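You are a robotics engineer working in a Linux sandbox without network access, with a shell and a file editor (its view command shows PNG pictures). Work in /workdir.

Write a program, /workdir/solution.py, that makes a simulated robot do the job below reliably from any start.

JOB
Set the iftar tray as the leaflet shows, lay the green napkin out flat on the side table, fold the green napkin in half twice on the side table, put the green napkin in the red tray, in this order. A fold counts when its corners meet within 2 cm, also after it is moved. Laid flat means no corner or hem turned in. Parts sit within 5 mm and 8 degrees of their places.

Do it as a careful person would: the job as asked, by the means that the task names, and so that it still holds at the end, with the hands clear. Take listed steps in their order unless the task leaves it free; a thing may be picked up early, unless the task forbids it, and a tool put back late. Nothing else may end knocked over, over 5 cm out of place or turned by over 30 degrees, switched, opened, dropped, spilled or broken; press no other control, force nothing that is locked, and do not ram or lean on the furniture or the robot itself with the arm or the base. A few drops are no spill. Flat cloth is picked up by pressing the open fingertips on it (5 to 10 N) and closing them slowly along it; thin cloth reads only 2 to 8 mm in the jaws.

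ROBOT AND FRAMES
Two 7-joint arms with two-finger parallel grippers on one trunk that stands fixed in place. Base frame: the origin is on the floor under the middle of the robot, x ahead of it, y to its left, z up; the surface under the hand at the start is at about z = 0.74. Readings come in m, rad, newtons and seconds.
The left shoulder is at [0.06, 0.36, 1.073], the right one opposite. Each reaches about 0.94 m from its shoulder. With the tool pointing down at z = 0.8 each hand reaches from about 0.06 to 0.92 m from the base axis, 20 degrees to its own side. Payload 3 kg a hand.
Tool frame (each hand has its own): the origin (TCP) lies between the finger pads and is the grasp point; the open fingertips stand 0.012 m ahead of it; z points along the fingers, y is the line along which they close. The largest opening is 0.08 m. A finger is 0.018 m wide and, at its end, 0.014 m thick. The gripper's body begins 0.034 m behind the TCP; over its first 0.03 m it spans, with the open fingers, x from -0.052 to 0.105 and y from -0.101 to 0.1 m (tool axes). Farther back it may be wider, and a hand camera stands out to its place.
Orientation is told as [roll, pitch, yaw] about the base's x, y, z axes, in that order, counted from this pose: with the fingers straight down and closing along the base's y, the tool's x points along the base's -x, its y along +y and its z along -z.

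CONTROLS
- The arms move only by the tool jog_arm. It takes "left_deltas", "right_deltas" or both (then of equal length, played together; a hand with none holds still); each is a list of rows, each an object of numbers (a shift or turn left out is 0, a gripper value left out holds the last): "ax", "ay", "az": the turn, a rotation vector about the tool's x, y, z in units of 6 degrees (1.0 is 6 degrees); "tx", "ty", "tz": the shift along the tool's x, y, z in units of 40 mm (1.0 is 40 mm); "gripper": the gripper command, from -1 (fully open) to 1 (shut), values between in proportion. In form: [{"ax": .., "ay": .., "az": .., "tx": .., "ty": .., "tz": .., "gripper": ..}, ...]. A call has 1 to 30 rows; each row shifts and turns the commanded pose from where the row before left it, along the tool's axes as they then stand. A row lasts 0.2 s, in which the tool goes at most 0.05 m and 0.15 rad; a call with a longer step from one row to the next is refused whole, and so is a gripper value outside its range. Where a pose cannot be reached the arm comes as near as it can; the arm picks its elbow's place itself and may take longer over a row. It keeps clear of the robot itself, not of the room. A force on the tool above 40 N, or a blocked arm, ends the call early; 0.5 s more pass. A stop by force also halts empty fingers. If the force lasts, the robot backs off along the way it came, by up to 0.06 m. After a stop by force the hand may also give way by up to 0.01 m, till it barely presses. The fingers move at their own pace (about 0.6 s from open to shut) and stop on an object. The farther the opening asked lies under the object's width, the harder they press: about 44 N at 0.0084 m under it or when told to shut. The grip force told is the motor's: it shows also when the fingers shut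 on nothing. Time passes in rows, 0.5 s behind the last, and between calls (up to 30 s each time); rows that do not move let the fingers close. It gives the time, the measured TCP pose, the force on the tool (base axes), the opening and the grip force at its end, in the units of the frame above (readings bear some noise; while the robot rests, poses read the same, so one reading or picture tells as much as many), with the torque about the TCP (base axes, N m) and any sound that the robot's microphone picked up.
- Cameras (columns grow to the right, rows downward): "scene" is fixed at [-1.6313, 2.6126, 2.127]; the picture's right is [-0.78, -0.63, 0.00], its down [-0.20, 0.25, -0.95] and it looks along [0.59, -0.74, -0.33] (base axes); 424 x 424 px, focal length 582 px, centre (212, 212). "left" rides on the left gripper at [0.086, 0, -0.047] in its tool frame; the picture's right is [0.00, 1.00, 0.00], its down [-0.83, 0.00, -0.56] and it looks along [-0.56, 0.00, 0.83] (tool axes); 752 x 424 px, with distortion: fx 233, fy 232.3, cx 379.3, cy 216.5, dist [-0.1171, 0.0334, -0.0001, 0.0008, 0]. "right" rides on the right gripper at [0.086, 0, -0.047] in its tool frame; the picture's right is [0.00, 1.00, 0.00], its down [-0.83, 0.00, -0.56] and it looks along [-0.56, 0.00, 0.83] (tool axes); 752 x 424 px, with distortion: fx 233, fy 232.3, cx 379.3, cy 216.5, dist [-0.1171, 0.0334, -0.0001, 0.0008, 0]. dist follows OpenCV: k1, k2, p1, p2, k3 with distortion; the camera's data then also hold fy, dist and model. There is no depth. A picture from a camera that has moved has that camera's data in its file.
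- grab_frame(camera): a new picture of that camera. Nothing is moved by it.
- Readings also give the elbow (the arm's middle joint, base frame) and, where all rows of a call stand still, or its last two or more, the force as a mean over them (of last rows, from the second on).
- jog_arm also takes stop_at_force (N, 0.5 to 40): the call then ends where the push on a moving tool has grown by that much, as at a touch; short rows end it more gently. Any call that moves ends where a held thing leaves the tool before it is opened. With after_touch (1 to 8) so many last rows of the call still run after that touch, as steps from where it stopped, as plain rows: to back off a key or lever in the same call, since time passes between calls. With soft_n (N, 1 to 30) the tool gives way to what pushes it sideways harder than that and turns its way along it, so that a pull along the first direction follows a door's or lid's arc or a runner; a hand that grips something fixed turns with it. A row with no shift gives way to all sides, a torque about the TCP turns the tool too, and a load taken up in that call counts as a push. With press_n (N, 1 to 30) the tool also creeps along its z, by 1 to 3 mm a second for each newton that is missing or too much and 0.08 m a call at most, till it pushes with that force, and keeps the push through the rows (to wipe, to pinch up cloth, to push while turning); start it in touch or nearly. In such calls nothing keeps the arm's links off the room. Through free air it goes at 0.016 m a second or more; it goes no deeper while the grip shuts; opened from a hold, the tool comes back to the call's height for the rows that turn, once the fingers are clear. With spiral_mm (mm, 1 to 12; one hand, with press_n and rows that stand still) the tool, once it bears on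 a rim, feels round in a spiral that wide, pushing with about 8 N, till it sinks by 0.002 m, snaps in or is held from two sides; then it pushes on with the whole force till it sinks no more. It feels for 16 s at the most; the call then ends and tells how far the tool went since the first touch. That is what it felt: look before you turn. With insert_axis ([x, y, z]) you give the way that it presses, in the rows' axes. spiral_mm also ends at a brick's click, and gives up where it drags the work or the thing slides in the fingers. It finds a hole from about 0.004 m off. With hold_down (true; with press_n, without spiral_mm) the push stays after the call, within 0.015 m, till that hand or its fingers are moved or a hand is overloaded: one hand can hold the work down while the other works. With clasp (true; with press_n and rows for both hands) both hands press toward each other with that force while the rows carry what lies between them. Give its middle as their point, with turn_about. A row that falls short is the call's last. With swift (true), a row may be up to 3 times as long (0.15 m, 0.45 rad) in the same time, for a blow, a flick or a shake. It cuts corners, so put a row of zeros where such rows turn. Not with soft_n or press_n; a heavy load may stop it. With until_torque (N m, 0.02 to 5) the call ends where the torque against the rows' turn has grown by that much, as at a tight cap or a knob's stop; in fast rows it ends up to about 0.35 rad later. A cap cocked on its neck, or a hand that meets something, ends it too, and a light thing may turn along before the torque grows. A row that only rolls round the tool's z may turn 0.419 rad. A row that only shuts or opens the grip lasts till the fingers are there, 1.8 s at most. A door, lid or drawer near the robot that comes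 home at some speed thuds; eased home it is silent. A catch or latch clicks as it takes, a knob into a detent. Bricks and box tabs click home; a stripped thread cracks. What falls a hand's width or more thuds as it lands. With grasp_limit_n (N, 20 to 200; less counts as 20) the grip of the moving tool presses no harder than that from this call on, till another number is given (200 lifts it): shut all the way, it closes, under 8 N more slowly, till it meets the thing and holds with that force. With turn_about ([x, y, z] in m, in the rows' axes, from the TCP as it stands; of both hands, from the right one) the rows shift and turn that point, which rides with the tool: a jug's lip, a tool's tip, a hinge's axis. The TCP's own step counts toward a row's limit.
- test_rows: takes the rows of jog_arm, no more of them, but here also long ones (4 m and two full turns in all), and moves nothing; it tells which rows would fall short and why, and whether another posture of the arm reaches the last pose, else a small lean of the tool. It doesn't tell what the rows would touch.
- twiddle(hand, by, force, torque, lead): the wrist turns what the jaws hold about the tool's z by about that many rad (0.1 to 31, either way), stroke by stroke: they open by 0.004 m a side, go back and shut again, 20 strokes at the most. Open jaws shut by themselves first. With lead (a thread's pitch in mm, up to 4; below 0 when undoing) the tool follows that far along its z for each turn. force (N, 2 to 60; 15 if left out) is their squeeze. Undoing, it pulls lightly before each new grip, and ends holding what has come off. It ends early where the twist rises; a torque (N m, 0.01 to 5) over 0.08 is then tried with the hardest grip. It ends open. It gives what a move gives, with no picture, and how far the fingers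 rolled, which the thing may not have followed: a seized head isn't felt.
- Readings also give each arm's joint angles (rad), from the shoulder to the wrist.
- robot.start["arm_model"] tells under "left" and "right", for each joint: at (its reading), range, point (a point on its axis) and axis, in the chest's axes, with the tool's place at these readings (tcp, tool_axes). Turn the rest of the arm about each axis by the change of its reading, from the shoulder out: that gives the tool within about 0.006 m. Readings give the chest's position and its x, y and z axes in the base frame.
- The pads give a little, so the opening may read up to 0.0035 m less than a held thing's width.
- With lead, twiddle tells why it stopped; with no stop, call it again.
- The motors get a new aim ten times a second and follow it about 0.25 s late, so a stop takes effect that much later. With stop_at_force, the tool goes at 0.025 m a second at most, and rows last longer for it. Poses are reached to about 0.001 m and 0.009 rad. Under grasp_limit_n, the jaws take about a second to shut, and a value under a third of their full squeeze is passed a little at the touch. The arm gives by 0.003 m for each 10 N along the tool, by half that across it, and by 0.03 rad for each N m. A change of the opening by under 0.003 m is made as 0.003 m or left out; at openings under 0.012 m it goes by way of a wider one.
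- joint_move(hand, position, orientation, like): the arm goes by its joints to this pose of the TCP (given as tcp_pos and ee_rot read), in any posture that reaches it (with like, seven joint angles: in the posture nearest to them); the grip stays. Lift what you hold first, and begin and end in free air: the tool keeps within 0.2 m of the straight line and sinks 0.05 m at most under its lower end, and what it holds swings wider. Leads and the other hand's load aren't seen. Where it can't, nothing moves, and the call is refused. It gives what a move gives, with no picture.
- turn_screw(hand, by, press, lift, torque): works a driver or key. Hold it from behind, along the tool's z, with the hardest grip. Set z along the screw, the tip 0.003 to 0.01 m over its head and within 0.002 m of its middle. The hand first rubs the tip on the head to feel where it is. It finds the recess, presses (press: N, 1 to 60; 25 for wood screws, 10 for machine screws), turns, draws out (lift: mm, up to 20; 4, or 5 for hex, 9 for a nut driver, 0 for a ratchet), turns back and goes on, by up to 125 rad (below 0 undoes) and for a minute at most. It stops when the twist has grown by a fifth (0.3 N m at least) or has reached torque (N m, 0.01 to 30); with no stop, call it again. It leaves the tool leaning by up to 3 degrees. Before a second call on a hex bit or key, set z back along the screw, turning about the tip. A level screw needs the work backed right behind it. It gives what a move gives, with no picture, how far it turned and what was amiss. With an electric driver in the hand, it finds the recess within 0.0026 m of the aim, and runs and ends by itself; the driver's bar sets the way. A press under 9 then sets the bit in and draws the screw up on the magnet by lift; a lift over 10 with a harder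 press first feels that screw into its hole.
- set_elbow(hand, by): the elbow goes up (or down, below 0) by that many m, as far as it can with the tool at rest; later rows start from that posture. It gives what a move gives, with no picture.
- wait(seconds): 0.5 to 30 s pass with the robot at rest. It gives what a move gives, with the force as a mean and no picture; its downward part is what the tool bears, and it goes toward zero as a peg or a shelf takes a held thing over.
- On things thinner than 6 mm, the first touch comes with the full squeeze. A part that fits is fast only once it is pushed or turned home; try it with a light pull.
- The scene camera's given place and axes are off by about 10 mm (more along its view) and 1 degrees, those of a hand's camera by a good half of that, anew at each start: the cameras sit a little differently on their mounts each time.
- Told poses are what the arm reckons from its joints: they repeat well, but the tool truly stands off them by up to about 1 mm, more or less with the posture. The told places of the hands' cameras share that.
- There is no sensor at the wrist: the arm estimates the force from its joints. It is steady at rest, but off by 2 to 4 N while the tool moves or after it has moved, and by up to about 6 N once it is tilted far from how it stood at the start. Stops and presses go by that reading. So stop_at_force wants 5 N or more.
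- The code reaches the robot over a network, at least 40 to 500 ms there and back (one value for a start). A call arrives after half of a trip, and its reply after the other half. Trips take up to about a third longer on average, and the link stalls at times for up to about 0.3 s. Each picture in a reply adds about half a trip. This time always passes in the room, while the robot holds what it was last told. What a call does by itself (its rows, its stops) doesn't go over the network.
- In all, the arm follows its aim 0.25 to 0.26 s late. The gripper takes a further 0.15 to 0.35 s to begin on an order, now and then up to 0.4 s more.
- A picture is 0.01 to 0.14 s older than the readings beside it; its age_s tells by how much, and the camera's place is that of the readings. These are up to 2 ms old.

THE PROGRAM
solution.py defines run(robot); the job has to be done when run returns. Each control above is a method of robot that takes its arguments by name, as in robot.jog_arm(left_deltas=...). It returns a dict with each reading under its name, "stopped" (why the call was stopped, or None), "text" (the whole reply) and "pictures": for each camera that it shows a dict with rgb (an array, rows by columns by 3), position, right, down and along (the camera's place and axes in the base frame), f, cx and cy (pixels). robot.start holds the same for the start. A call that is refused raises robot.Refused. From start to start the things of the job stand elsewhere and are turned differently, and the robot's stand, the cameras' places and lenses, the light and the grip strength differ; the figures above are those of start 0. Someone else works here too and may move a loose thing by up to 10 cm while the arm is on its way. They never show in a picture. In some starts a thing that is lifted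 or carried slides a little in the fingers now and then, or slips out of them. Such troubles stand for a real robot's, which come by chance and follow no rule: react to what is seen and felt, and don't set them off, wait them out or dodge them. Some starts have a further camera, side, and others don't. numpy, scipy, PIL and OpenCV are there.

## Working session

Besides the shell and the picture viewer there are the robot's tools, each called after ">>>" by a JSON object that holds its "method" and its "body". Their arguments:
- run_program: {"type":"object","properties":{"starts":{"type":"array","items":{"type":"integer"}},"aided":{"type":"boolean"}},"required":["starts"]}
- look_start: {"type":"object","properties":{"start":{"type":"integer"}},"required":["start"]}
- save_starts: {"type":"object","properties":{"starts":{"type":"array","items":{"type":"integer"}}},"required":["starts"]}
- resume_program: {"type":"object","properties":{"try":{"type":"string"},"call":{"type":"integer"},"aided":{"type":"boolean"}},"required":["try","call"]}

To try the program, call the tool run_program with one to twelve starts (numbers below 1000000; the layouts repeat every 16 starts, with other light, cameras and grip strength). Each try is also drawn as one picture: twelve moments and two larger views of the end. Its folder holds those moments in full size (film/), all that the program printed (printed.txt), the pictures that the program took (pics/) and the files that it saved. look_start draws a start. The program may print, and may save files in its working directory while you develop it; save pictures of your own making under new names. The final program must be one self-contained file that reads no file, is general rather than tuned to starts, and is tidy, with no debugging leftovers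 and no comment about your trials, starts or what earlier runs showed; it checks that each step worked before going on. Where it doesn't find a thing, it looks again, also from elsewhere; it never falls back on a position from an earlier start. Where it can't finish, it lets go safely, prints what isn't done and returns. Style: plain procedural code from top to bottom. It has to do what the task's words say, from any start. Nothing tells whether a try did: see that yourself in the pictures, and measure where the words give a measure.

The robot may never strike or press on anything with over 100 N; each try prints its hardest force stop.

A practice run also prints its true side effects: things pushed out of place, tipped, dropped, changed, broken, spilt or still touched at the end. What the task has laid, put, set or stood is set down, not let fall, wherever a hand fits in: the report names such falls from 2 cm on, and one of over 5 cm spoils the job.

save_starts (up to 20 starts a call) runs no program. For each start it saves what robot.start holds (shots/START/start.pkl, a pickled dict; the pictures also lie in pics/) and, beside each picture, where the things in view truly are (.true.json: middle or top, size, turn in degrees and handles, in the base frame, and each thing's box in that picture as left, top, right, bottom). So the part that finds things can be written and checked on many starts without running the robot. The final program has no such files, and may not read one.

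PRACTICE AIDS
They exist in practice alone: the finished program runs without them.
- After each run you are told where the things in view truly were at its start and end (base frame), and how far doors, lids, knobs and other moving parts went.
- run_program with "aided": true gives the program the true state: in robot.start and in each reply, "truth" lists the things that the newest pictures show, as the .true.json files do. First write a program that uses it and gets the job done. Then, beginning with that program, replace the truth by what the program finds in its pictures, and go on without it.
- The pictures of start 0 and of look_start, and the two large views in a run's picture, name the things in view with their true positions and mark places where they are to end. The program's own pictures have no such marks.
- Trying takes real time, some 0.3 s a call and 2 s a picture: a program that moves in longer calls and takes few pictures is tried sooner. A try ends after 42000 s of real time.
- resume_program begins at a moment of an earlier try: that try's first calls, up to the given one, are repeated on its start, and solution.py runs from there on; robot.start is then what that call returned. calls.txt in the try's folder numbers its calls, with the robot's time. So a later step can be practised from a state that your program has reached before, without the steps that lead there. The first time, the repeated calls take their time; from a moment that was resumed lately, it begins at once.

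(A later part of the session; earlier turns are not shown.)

```bash
cd /workdir && wc -l src/*.py && cat src/j_cloth.py
```

```text
  210 src/a_motion.py
   91 src/b_camera.py
  124 src/c_tray.py
  263 src/d_room.py
  298 src/e_parts.py
  376 src/f_setting.py
  106 src/h_napkin.py
  120 src/i_air.py
  344 src/j_cloth.py
 1932 total


# ---------------------------------------------------------------- handling cloth

PINCH_GAP = 0.04
PINCH_Z = TABLE_Z + TIP + 0.005
TOWARD_ROBOT = direction(180)
LEFTWARD = direction(90)
# Stances of a pair of hands: the yaw against their way and the pitch, of the left and of the right one.
FACING = ((90, -25), (-90, -20))
ALIKE = ((-90, 0), (-90, 0))
# Ways of drawing hanging cloth down onto the table: distance still to go, height, and the hands' roll.
FLAT_LAY = ((0.29, 0.32, 20), (0.25, 0.28, 20), (0.12, 0.13, 20), (0.03, 0.045, 20), (0.0, 0.03, 20))
HALF_LAY = ((0.23, 0.18, 25), (0.22, 0.15, 25), (0.18, 0.138, 25), (0.145, 0.128, 25), (0.1, 0.11, 25),
            (0.055, 0.08, 20), (0.02, 0.045, 12), (0.0, 0.028, 5))


def holds_cloth(hand):
    return 0.0011 < gap(hand) < 0.012


def shut_on_cloth(hand):
    jog({hand: [{"gripper": grip_value(0.022)}, {"gripper": 1.0}, {}]}, grasp_limit_n=200)
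    return holds_cloth(hand)


def pinch(poses):
    """Press the open fingertips on the cloth, close them along it and lift a little."""
    for hand, (place, axes) in poses.items():
        travel(hand, (place + 0.05 * UP, axes), 0.86, PINCH_GAP)
    follow({hand: [(place + rise * UP, axes) for rise in (0.012, 0.005, 0.0)] for hand, (place, axes) in poses.items()}, step=0.015)
    closing = [{"gripper": grip_value(opening)} for opening in (0.033, 0.026, 0.019, 0.012, 0.0)]
    jog({hand: [{}] * 4 + closing + [{}] for hand in poses}, press_n=7, grasp_limit_n=200)
    follow({hand: [(place + 0.02 * UP, axes)] for hand, (place, axes) in poses.items()}, step=0.007)
    require(all(holds_cloth(hand) for hand in poses), "the pinch took no cloth")


def rolled(axes, way, roll):
    """The axes with the wrist leaned along way."""
    return turn(np.cross(UP, at(way, 0)), roll) @ axes


def pair(middle, way, span, z, stance, roll=0.0):
    """Poses of both hands, span apart on a line across way."""
    return {hand: (at(middle - side * left_of(way) * span / 2, z), rolled(attitude(heading(way) + yaw, pitch), way, roll))
            for hand, side, (yaw, pitch) in zip(HANDS, (1, -1), stance)}


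def laying(end, span, stance, profile):
    """The steps of both hands along a profile, with less roll where an upright hand's wrist would have to bend back too far."""
    steps = []
    for back, height, most in profile:
        for roll in np.linspace(most, 0, 11):
            poses = pair(end - back * TOWARD_ROBOT, TOWARD_ROBOT, span, TABLE_Z + height, stance, roll)
            if stance == FACING or all(wrist_of(hand, *poses[hand])[2] > -17 for hand in HANDS):
                break
        steps.append(poses)
    return steps


def free_around(points):
    """How far these places on the table keep from its edges, the tray and the leaflet."""
    front, left = S["table"]
    beyond = np.vstack([np.abs(within(S["tray"], points)) - TRAY_HALF, np.abs(within(S["leaflet"], points) - [0, 0.1]) - [0.215, 0.1]])
    apart = np.linalg.norm(np.maximum(beyond, 0), axis=1) + np.minimum(beyond.max(1), 0)
    return min(points[:, 0].min() - front, left - points[:, 1].max(), apart.min())


def best_end(width, span, stance, profile):
    """Where beside the tray a lay of cloth of this width should end, to leave cloth and arms the most room."""
    swept = np.array(list(itertools.product(np.linspace(0, profile[0][0] + 0.01, 7), np.linspace(-width / 2, width / 2, 7))))

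    def room(end):
        steps = laying(end, span, stance, (profile[0], profile[-1])) + [pair(end + [0.05, 0], TOWARD_ROBOT, 0.24, PINCH_Z, ALIKE)]
        reach = min(reach_margin(hand, *poses[hand]) for poses in steps for hand in HANDS)
        return min(free_around(end + swept), reach + 0.015, 0.04) + 0.1 * reach - 0.05 * end[1]

    def passes_tray(end):
        low = np.linspace(profile[-1], np.add(profile[-1], (0.18, 0, 0)), 7)
        return all(clearance(*poses["right"], PINCH_GAP) > 0.012 for poses in laying(end, span + 0.04, stance, low))

    ends = sorted(plan_grid([0.25, S["tray"][1] + 0.2], [0.46, S["tray"][1] + 0.46], 0.0125).reshape(-1, 2), key=room, reverse=True)
    return next(filter(passes_tray, ends), ends[0])


def flat_end():
    return best_end(0.32, 0.267, FACING, FLAT_LAY)


def let_go(hand, opening, shift):
    """Open the fingers a little, draw them off the cloth by shift, and rise."""
    set_fingers(hand, opening)
    place, axes = pose(hand)
    follow({hand: [(place + at(shift, 0.03), axes), (place + at(shift, 0.05), axes), in_reach(hand, at(place, 0.96), axes)]}, step=0.025)


# ---------------------------------------------------------------- spreading the napkin

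HANGING = np.array([0.5, 0.18])       # where both hands can work on the napkin in the air
HANGING_Z = 1.36


def grips_on(napkin):
    """Poses in which the right hand can pinch the napkin near a corner, with both fingertips well on the cloth."""
    for corner, diagonal in corners_of(napkin):
        for (along, inward), side in itertools.product(((0.06, 0.03), (0.06, 0.06), (0.09, 0.03), (0.09, 0.06)), (1, -1)):
            hem, across = direction(diagonal - 45 * side), direction(diagonal + 45 * side)
            xy = corner + (along - 0.003) * hem + (inward - 0.003) * across
            tips = xy + np.outer([-0.027, 0.027], hem)
            if min(depth_in(napkin, tip) for tip in tips) > 0.014 and free_around(tips) > 0.025:
                poses = ((at(xy, PINCH_Z), attitude(heading(across) + more, pitch)) for pitch in (0, -12, 12, -22, 22) for more in (0, 180))
                yield from itertools.islice((p for p in poses if reach_margin("right", *p) > 0.005 and clearance(*p, PINCH_GAP) > 0.008), 1)


def lift_napkin(napkin, skip):
    """Pinch the napkin with the right hand and hold it high."""
    grips = list(itertools.islice(grips_on(napkin), 6))
    require(grips, "there is no room to pinch the napkin")
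    place, axes = grips[skip % len(grips)]
    park("left")
    pinch({"right": (place, axes)})
    clear = place[:2] + 0.4 * (napkin["middle"] - place[:2])
    follow({"right": [in_reach("right", at(clear, 0.95), axes), in_reach("right", at(clear, 1.15), attitude(60, -30)),
                      (at(HANGING, 1.28), attitude(60, -45)), (at(HANGING, 1.55), attitude(60, -70))]})
    require(holds_cloth("right"), "the napkin slipped out")


def fingers_up(twist, pitch=-160):
    return axes_of([twist, *angles_of("left", attitude(-110, pitch))[1:]])


def take_lowest_corner():
    """Take the hanging napkin's lowest corner with the left hand, and let it hang from that."""
    beside, below = at(HANGING + [0.06, 0.2], 1.2), at(HANGING + [0.05, 0.045], 1.165)
    follow({"left": [(beside + [-0.05, 0.1, 0], attitude(-110, -50)), (beside, attitude(-110, -100))]}, opening=MAX_GAP)
    views = [look("left")]
    for twist in (-170, -110, -50, 10):
        move("left", below + 0.07 * at(unit(fingers_up(twist)[:2, 0]), 0), fingers_up(twist))
        views.append(look("left"))
    found = lowest_tip(views, pose("right")[0] + [0.02, 0.02, 0])
    require(found and found[0][2] < 1.3, "no corner of the napkin hangs free")
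    tip, way, plane = found
    twist = min(range(-140, 40, 3), key=lambda a: abs(fingers_up(a)[:2, 1] @ direction(plane)))
    follow({"left": [(tip - 0.045 * UP, fingers_up(twist)), (tip + 0.02 * way, fingers_up(twist))]}, step=0.03)
    require(shut_on_cloth("left"), "the left hand missed the corner")
    level = pose("right")[1]
    follow({"left": [(at(HANGING + [0, 0.12], 1.27), fingers_up(twist, -90)), (at(HANGING + [0, 0.12], 1.33), attitude(RELEASE))],
            "right": [(at(HANGING - [0, 0.06], 1.43), level), (at(HANGING - [0, 0.13], 1.33), level)]}, step=0.03)
    set_fingers("right", MAX_GAP)
    follow({"right": [(at(HANGING - [0, 0.3], 1.33), level), (at(HANGING + [0.03, -0.25], 1.1), attitude(100, -60)), WATCHING]})


RELEASE = 10
WATCHING = at(HANGING + [0.03, -0.2], 1.12), attitude(100, -65)


def turn_and_watch(yaws):
    """Turn the hanging napkin before the right camera. Gives the views as if the camera had gone round it."""
    views = []
    for yaw in yaws:
        follow({"left": [(at(HANGING, HANGING_Z), attitude(yaw))] * (3 if views else 10)})
        view = look("right")
        clear_pixels(view)
        back = turn(UP, -angles_of("left", pose("left")[1])[0])
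        views.append(dict(view, tool=(back @ (view["tool"][0] - pose("left")[0]), back @ view["tool"][1])))
    return views


def take_side_corner():
    """Take a corner next to the one that the left hand holds with the right hand."""
    for _ in range(2):
        worth, corner, wing = wing_in(turn_and_watch(range(-205, 71, 25)))
        if worth < 0.8:
            continue
        curl = -np.sign(left_of(wing) @ corner[:2])
        twist = curl * (180 - heading(wing)) % 360
        if not 10 < twist < 160:
            continue
        yaw = -80 + curl * (twist - 10)
        follow({"left": [(at(HANGING, HANGING_Z), attitude(yaw))] * 8})
        place = pose("left")[0] + turn(UP, yaw) @ (corner + 0.015 * wing - 0.016 * unit(corner))
        axes = attitude(100, -100)
        move("right", place - 0.08 * at(direction(100), 0), axes, opening=0.05)
        move("right", place, axes, step=0.02)
        if shut_on_cloth("right"):
            return
        follow({"right": [(place - 0.08 * at(direction(100), 0), axes), WATCHING]}, opening=MAX_GAP)
    require(False, "no side corner of the napkin could be taken")


def lay_flat():
    """Stretch the hem between the two hands, and draw the napkin down onto the table behind it."""
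    (top, axes), low = pose("left"), pose("right")[0]
    span, yaw = np.linalg.norm(top - low), angles_of("left", axes)[0]
    steps, end = [], flat_end()
    for part in np.linspace(0, 1, 7)[1:]:
        middle = (1 - part) * (top + low) / 2 + part * np.array([0.54, end[1], 1.14])
        half = unit((1 - part) * unit(top - low) + [0, part, 0]) * span / 2
        steps.append({"left": (middle + half, axes_of([yaw + part * (-90 - yaw), -25 * part, 0])),
                      "right": (middle - half, attitude(100 - 10 * part, -100 + 80 * part))})
    follow(by_hand(steps))
    require(all(holds_cloth(hand) for hand in HANDS), "a corner slipped out")
    follow(by_hand(laying(end, span, FACING, FLAT_LAY)), step=0.023)
    jog({hand: [{"gripper": grip_value(0.06)}] for hand in HANDS})
    follow(by_hand(laying(end, span + 0.05, FACING, ((-0.015, 0.06, 20), (-0.015, 0.08, 20), (0.05, 0.14, 0), (0.05, 0.24, 0)))), step=0.03)


def trail_down(hand):
    """Lay the napkin that hangs from this hand on the table, its lowest corner trailing, and let it go."""
    axes = attitude(-60 if hand == "left" else 60)
    way = direction(200)
    end = flat_end() - [0, 0.04]
    if pose(hand)[0][2] > 0.95:
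        profile = ((0.3, 1.17), (0.3, 1.12), (0.16, 0.92), (0.04, 0.79), (0.0, 0.768))
        follow({hand: [in_reach(hand, at(end - back * way, z), axes) for back, z in profile]}, step=0.04)
    else:
        move(hand, at(pose(hand)[0], 0.775), step=0.025)
    let_go(hand, 0.06, 0.015 * way)


def spread(napkin, skip):
    lift_napkin(napkin, skip)
    take_lowest_corner()
    take_side_corner()
    lay_flat()


# ---------------------------------------------------------------- folding the napkin, and putting it in the tray

def fold_line(napkin, ends, way):
    """Middle, way and span for a pair of hands on the napkin's middle line, the left hand near ends[0]."""
    left, right = (halfway(napkin, xy, way) for xy in ends)
    return (left + right) / 2, left_of(unit(left - right)), np.linalg.norm(left - right)


def fold_once(napkin):
    """Pinch the middle line, lift it till both halves hang together, and lay them down."""
    edge, way, width = edge_toward(napkin, TOWARD_ROBOT)
    middle, way, span = fold_line(napkin, edge - way * width / 2 + np.outer([-0.12, 0.12], left_of(way)), way)
    end = best_end(0.31, span, ALIKE, HALF_LAY)
    pinch(pair(middle, way, span, PINCH_Z, ALIKE))
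    follow(by_hand([pair(middle, way, span, 0.92, ALIKE, 10)] + laying(end, span, ALIKE, HALF_LAY)), step=0.023)
    require(all(holds_cloth(hand) for hand in HANDS), "the fold slipped out")


CARRY = [0, 0.053, 0.08, 0.045, 0.0]


def fold_again():
    """Carry the left hand's end of the folded edge in an arc over the napkin, to where the right hand let go of the other."""
    middle, radius = (pose("left")[0] + pose("right")[0]) / 2, np.linalg.norm(pose("left")[0] - pose("right")[0]) / 2
    let_go("right", 0.02, 0.004 * TOWARD_ROBOT)
    park("right")
    path = []
    for angle in range(10, 181, 10):
        rise = np.interp(angle, [0, 30, 80, 140, 180], CARRY)
        path.append((middle + at(np.sqrt(radius ** 2 - rise ** 2) * direction(90 - angle), rise), attitude(90 - angle)))
    follow({"left": path}, step=0.02)
    let_go("left", 0.02, 0.004 * TOWARD_ROBOT)


OVERHANG = 0.03


def slide_over_edge(napkin):
    """Press the fingertips on the folded napkin and slide it till the crease of its second fold juts over the table's edge."""
    edge, outward, width = edge_toward(napkin, LEFTWARD)
    start = edge - outward * width / 2
    goal = np.array([np.clip(start[0], 0.45, 0.55), S["table"][1] + OVERHANG - width / 2])
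    path = [(at(start + part * (goal - start), PINCH_Z), attitude(-45 + part * (90 - heading(outward)))) for part in np.linspace(0, 1, 16)]
    travel("left", (path[0][0] + 0.05 * UP, path[0][1]), 0.86, PINCH_GAP)
    move("left", *path[0], step=0.015)
    require(not jog({"left": [{}] * 5 + [row_between(a, b) for a, b in zip(path, path[1:])]}, press_n=7), "the napkin did not slide")
    let_go("left", PINCH_GAP, (0, 0))


def take_crease():
    """Raise the jutting crease on one finger, take all its layers by their faces, and lift the napkin till it hangs."""
    x = pose("left")[0][0]

    def beside(out, z, roll=75):
        return np.array([x, S["table"][1] + out, z]), rolled(attitude(0), LEFTWARD, roll)

    follow({"left": [beside(0.06, 0.85)]}, opening=0.07)
    follow({"left": [beside(0.06, 0.733), beside(0.009, 0.733), beside(0.011, 0.772)]}, step=0.015)
    jog({"left": [{"gripper": grip_value(opening)} for opening in (0.055, 0.04)]})
    require(shut_on_cloth("left"), "the fingers missed the crease")
    follow({"left": [beside(0.0, 0.82, 50), beside(-0.04, 0.87, 20), beside(-0.08, 0.92, 0)]}, step=0.024)


def draw_into_tray():
    """Draw the hanging napkin along the table, which keeps its layers together, and over the rim into the tray's free end."""
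    way = min((direction(S["tray"][2] + more) for more in (0, 90, 180)), key=lambda w: w[1])
    middle, start = placed(S["tray"], FREE_END - [0, 0.003]), pose("left")[0][:2]
    places = [at(start + part * (middle - 0.2 * way - start), z) for part, z in ((0.15, 0.885), (0.35, 0.868), (0.55, 0.85), (0.75, 0.82), (1, 0.805))]
    places += [at(middle + along * way, z) for along, z in ((-0.08, 0.805), (-0.03, 0.785), (0.03, 0.775), (0.048, 0.774))]
    follow({"left": [in_reach("left", place, rolled(attitude(heading(way) + 90), way, 15)) for place in places]}, step=0.02)
    let_go("left", 0.02, 0.012 * way)


def free_the_hands():
    """After a step on the napkin broke off: put down what is held, and take both hands away."""
    holding = [hand for hand in HANDS if holds_cloth(hand)]
    if len(holding) == 2 and pose("left")[0][2] < 0.95:
        attempt(follow, {hand: [(at(pose(hand)[0], 0.78), pose(hand)[1])] for hand in HANDS}, step=0.025)
        holding = []
    empty = [hand for hand in HANDS if hand not in holding[:1]]
    for hand in empty:
        if pose(hand)[0][2] < 0.765:
            attempt(move, hand, at(pose(hand)[0], 0.77), step=0.015)
        set_fingers(hand, 0.05)
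    attempt(follow, {hand: [(pose(hand)[0] - 0.06 * pose(hand)[1][:, 2], pose(hand)[1])] for hand in empty})
    for hand in empty:
        attempt(park, hand)
    for hand in holding[:1]:
        attempt(trail_down, hand)


def see_to_napkin(done):
    """Look at the napkin and do what comes next with it, till it lies folded in the tray."""
    middle, heaps = flat_end() + [0.13, -0.05], 0
    for _ in range(16):
        try:
            park("right")
            park("left")
            napkin = see_napkin("left", middle)
            middle = napkin["middle"]
            if "flat" in done and lies_as(napkin, 0.156, 0.156, 0.016):
                done.add("folded")
                if (np.abs(within(S["tray"], napkin["outline"])) < TRAY_HALF).all():
                    done.add("in tray")
                    return
                draw_into_tray(napkin)
            elif lies_as(napkin, NAPKIN + 0.002, NAPKIN + 0.002, 0.012):
                done.add("flat")
                fold_once(napkin)
                fold_again()
            else:
                done.discard("folded")
                heaps += 1
                spread(napkin, heaps - 1)
        except (RuntimeError, S["robot"].Refused) as trouble:
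            print(f"With the napkin: {trouble}.")
            free_the_hands()
```

```bash
cd /workdir && cat src/a_motion.py src/b_camera.py
```

```text
import itertools

import cv2
import numpy as np
from scipy import ndimage
from scipy.optimize import least_squares
from scipy.spatial.transform import Rotation

HANDS = ("left", "right")
UP = np.array([0.0, 0.0, 1.0])
TOOL_DOWN = np.diag([-1.0, 1.0, -1.0])
TIP = 0.012           # fingertips ahead of the TCP
MAX_GAP = 0.08
TABLE_Z = 0.74
TABLE_WIDTH = 1.23
ROW_KEYS = ("tx", "ty", "tz", "ax", "ay", "az")

# What the program knows: the robot, its last readings, and all that it has measured.
S = {}


def require(condition, trouble):
    """Break off the step in hand unless the condition holds."""
    if not condition:
        raise RuntimeError(trouble)


def attempt(action, *arguments, **options):
    """Carry out an action and tell whether it got to its end."""
    try:
        action(*arguments, **options)
    except (RuntimeError, S["robot"].Refused) as trouble:
        print(f"{action.__name__} broke off: {trouble}.")
        return False
    return True


# ---------------------------------------------------------------- geometry

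def unit(v):
    return np.asarray(v, float) / max(np.linalg.norm(v), 1e-12)


def wrap(angle, period=360.0):
    return (angle + period / 2) % period - period / 2


def heading(v):
    return np.degrees(np.arctan2(v[1], v[0]))


def direction(degrees):
    return np.array([np.cos(np.radians(degrees)), np.sin(np.radians(degrees))])


def left_of(way):
    return np.array([-way[1], way[0]])


def at(xy, z):
    return np.array([xy[0], xy[1], z], float)


def turn(axis, degrees):
    return Rotation.from_rotvec(unit(axis) * np.radians(degrees)).as_matrix()


def attitude(yaw, pitch=0.0, roll=0.0):
    """Tool axes. At yaw 0 the camera looks along +x; a positive pitch lifts it."""
    return Rotation.from_euler("xyz", [roll, pitch, yaw], degrees=True).as_matrix() @ TOOL_DOWN


# ---------------------------------------------------------------- moving

def other(hand):
    return "left" if hand == "right" else "right"


def pose(hand):
    reading = S["reading"]
    axes = Rotation.from_euler("xyz", reading[hand + "_ee_rot"]).as_matrix() @ TOOL_DOWN
    return np.array(reading[hand + "_tcp_pos"]), axes


def gap(hand):
    return S["reading"][hand + "_finger_gap"]


def force(hand):
    return np.array(S["reading"][hand + "_wrist_force"])


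def grip_value(opening):
    return float(np.clip(1 - 2 * opening / MAX_GAP, -1, 1))


def jog(rows, **options):
    S["reading"] = S["robot"].jog_arm(**{hand + "_deltas": r for hand, r in rows.items()}, **options)
    return S["reading"]["stopped"]


def angles_of(hand, axes):
    """The tool's yaw, counted within the span of this hand's wrist, and its lean about the base's x and y."""
    hinge = np.cross(-UP, axes[:, 2])
    lean = unit(hinge) * np.degrees(np.arctan2(np.linalg.norm(hinge), -axes[2, 2]))
    yaw = heading(Rotation.from_rotvec(-lean, degrees=True).apply(-axes[:, 0]))
    middle = np.interp(np.linalg.norm(lean), [45, 90], [70, 15]) * (1 if hand == "right" else -1)
    return np.array([middle + wrap(yaw - middle), lean[0], lean[1]])


def axes_of(angles):
    return Rotation.from_rotvec([angles[1], angles[2], 0], degrees=True).as_matrix() @ attitude(angles[0])


def row_between(a, b):
    shift = a[1].T @ (b[0] - a[0]) / 0.04
    twist = Rotation.from_matrix(a[1].T @ b[1]).as_rotvec(degrees=True) / 6
    return dict(zip(ROW_KEYS, map(float, (*shift, *twist))))


def rows_along(paths, step, swing=7.5):
    """Rows that lead each hand through its poses, the hands keeping pace."""
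    last = {hand: pose(hand) for hand in paths}
    rows = {hand: [] for hand in paths}
    for goals in zip(*paths.values()):
        legs = {hand: (last[hand][0], np.asarray(goal[0]) - last[hand][0], angles_of(hand, last[hand][1]),
                       angles_of(hand, goal[1]) - angles_of(hand, last[hand][1]))
                for hand, goal in zip(paths, goals)}
        count = max(max(np.linalg.norm(leg[1]) / step, (abs(leg[3][0]) + np.hypot(*leg[3][1:])) / swing) for leg in legs.values())
        count = max(1, int(np.ceil(count)))
        for hand, (place, shift, angles, change) in legs.items():
            for part in np.arange(1, count + 1) / count:
                here = place + part * shift, axes_of(angles + part * change)
                rows[hand].append(row_between(last[hand], here))
                last[hand] = here
    return rows


def over_table(place, axes):
    """Whether fingertips, hand, camera and wrist all stay over the table in this pose, or beside it."""
    hand = np.array([[0, 0, TIP - 0.002], [0.105, 0, -0.034], [-0.052, 0, -0.034], [0, 0.102, -0.034], [0, -0.102, -0.034]])
    points = place + np.vstack([hand @ axes.T, -0.21 * axes[:, 2] - 0.11 * UP])
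    return ((points[:, 2] > TABLE_Z) | (points[:, 1] > S["table"][1] - 0.002)).all()


def arm_at(hand, joints):
    """The TCP and the tool's axes at these joint angles, and a point on each joint's axis with that axis."""
    model = S["robot"].start["arm_model"][hand]
    place, turned, points, axes = np.array(S["reading"]["chest position"]), np.eye(3), [], []
    for point, axis, angle in zip(model["point"], model["axis"], np.degrees(joints - model["at"])):
        points.append(place + turned @ point)
        axes.append(turned @ axis)
        turned = turned @ turn(axis, angle)
        place = points[-1] - turned @ point
    return place + turned @ model["tcp"], turned @ np.transpose(model["tool_axes"]), np.array(points), np.array(axes)


def elbow_keeps_off_wall(rows):
    """Foresee the right elbow: the arm turns its joints as little as it can, but may swing anywhere when one is at its end or races."""
    joints, track = np.array(S["reading"]["right_joint angles"]), []
    low, high = np.transpose(S["robot"].start["arm_model"]["right"]["range"])
    low, high = np.minimum(low + 0.01, joints - 0.005), np.maximum(high - 0.01, joints + 0.005)
    for row in np.repeat([[row[key] / 2 for key in ROW_KEYS] for row in rows], 2, 0):
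        tcp, tool, points, axes = arm_at("right", joints)
        effect = np.vstack([np.cross(axes, tcp - points).T, axes.T])
        change = np.linalg.pinv(effect, 0.005) @ np.r_[tool @ row[:3] * 0.04, tool @ np.radians(6 * row[3:])]
        joints = joints + change
        calm = ((low < joints) & (joints < high) & (np.abs(change) < 0.25)).all()
        track.append(points[3, 1] - 0.02 if calm else points[1, 1] - np.linalg.norm(points[3] - points[1]))
    return min(track) > min(S["wall"] + 0.08, S["reading"]["right_elbow"][1] - 0.025)


def feasible(paths):
    """Whether the arms reach all of these paths, the hands staying over the table and the right elbow off the wall."""
    if not all(over_table(*goal) for path in paths.values() for goal in path):
        return False
    if "right" in paths and not elbow_keeps_off_wall(rows_along(paths, 0.045)["right"]):
        return False
    for coarseness in itertools.count(1):
        rows = rows_along(paths, 0.045 * coarseness, 7.5 * coarseness)
        if len(next(iter(rows.values()))) <= 30:
            return "every row is in reach" in S["robot"].test_rows(**{hand + "_deltas": r for hand, r in rows.items()})["text"]


def follow(paths, step=0.045, opening=None, **options):
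    """Lead each hand through the poses in paths[hand], and check that it got to the last."""
    rows = rows_along(paths, step)
    count = len(next(iter(rows.values())))
    require(feasible(paths), "a pose is out of reach")
    if opening is not None:
        for r in rows.values():
            r[0]["gripper"] = grip_value(opening)
    for first in range(0, count, 30):
        stopped = jog({hand: r[first:first + 30] for hand, r in rows.items()}, **options)
        require(not stopped, f"a move was stopped ({stopped})")
    require(all(np.linalg.norm(pose(hand)[0] - path[-1][0]) < 0.012 for hand, path in paths.items()), "a move fell short")


def by_hand(steps):
    """The paths that a list of steps makes, each step with a pose for every hand that moves."""
    return {hand: [poses[hand] for poses in steps] for hand in steps[0]}


def move(hand, place, axes=None, **options):
    follow({hand: [(np.asarray(place, float), pose(hand)[1] if axes is None else axes)]}, **options)


def set_fingers(hand, opening, **options):
    jog({hand: [{"gripper": grip_value(opening)}]}, **options)
    return gap(hand)


# ---------------------------------------------------------------- cameras

# A hand's camera in its tool frame, as built; the true mount is measured at each start.
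CAMERA_PLACE = np.array([0.086, 0.0, -0.047])
CAMERA_AXES = np.array([[0.0, 1.0, 0.0], [-0.827, 0.0, -0.5622], [-0.5622, 0.0, 0.827]]).T


def look(hand):
    """A new picture of this hand's camera, with the pose and opening that the hand had."""
    picture = S["robot"].grab_frame(camera=hand)["pictures"][hand]
    return dict(picture, hand=hand, tool=pose(hand), gap=gap(hand))


def camera_pose(view):
    """Place and axes (right, down, along) of a view's camera, with its mount corrected."""
    mount = S["mount"][view["hand"]]
    place, axes = view["tool"]
    return place + axes @ (CAMERA_PLACE + CAMERA_AXES @ mount[:3]), axes @ CAMERA_AXES @ cv2.Rodrigues(mount[3:])[0]


def project(view, points):
    """Pixels of base-frame points; those that the lens cannot see land far outside the picture."""
    place, axes = camera_pose(view)
    local = (np.asarray(points) - place) @ axes
    depth = np.maximum(local[..., 2], 1e-6)
    x, y = np.clip(local[..., 0] / depth, -3, 3), np.clip(local[..., 1] / depth, -3, 3)
    k1, k2, p1, p2, k3 = view["dist"]
    r2 = x * x + y * y
    radial = 1 + r2 * (k1 + r2 * (k2 + r2 * k3))
    return np.stack([view["f"] * (x * radial + 2 * p1 * x * y + p2 * (r2 + 2 * x * x)) + view["cx"] - 0.5,
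                     view["fy"] * (y * radial + 2 * p2 * x * y + p1 * (r2 + 2 * y * y)) + view["cy"] - 0.5], -1)


def rays(view, pixels):
    """The camera's place and the unit directions in which it sees the pixels."""
    place, axes = camera_pose(view)
    lens = np.array([[view["f"], 0, view["cx"] - 0.5], [0, view["fy"], view["cy"] - 0.5], [0, 0, 1]])
    flat = cv2.undistortPointsIter(np.array(pixels, float).reshape(-1, 1, 2), lens, np.array(view["dist"], float),
                                   None, None, (cv2.TERM_CRITERIA_COUNT, 25, 0))[:, 0]
    ways = np.column_stack([flat, np.ones(len(flat))]) @ axes.T
    return place, ways / np.linalg.norm(ways, axis=1, keepdims=True)


def on_plane(view, pixels, z):
    place, ways = rays(view, pixels)
    return place[:2] + ways[:, :2] * ((z - place[2]) / np.minimum(ways[:, 2], -1e-3))[:, None]


def sample(image, pixels):
    pixels = np.asarray(pixels, np.float32)
    return cv2.remap(image, pixels[..., 0], pixels[..., 1], cv2.INTER_LINEAR)


def box_corners(xs, ys, zs):
    return np.array([[x, y, z] for x in xs for y in ys for z in zs])


def clear_pixels(view):
    """1 where the picture shows the room, 0 where the hand's own fingers and body may hide it."""
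    if "clear" not in view:
        clear = np.zeros(view["rgb"].shape[:2], np.uint8)
        clear[2:-2, 2:-2] = 1
        place, axes = view["tool"]
        half = view["gap"] / 2
        parts = [box_corners([0.0, 0.035], np.linspace(-0.1, 0.1, 9), [-0.032, -0.06])]
        for side in (-1, 1):
            pad = box_corners([-0.011, 0.011], side * (half + np.array([-0.003, 0.017])), [-0.012, 0.014])
            root = box_corners([-0.013, 0.013], side * (half + np.array([-0.003, 0.031])), [-0.03, -0.06])
            parts += [pad, np.vstack([pad[::2], root])]
        for part in parts:
            cv2.fillConvexPoly(clear, cv2.convexHull(project(view, place + part @ axes.T).astype(np.int32)), 0)
        view["clear"] = clear
    return view["clear"]


def plan_grid(low, high, cell):
    """The xy of every cell of a plan; rows run along x, columns along y."""
    return np.stack(np.meshgrid(np.arange(low[0], high[0], cell), np.arange(low[1], high[1], cell), indexing="ij"), -1)


def raised(xy, z):
    xy = np.asarray(xy, float)
    return np.concatenate([xy, np.full(xy.shape[:-1] + (1,), z)], -1)


def plan_of(view, grid, z):
    """The view as seen from straight above at height z, and where it is valid."""
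    pixels = project(view, raised(grid, z))
    return sample(view["rgb"], pixels).astype(np.float32), sample(clear_pixels(view), pixels) > 0
```

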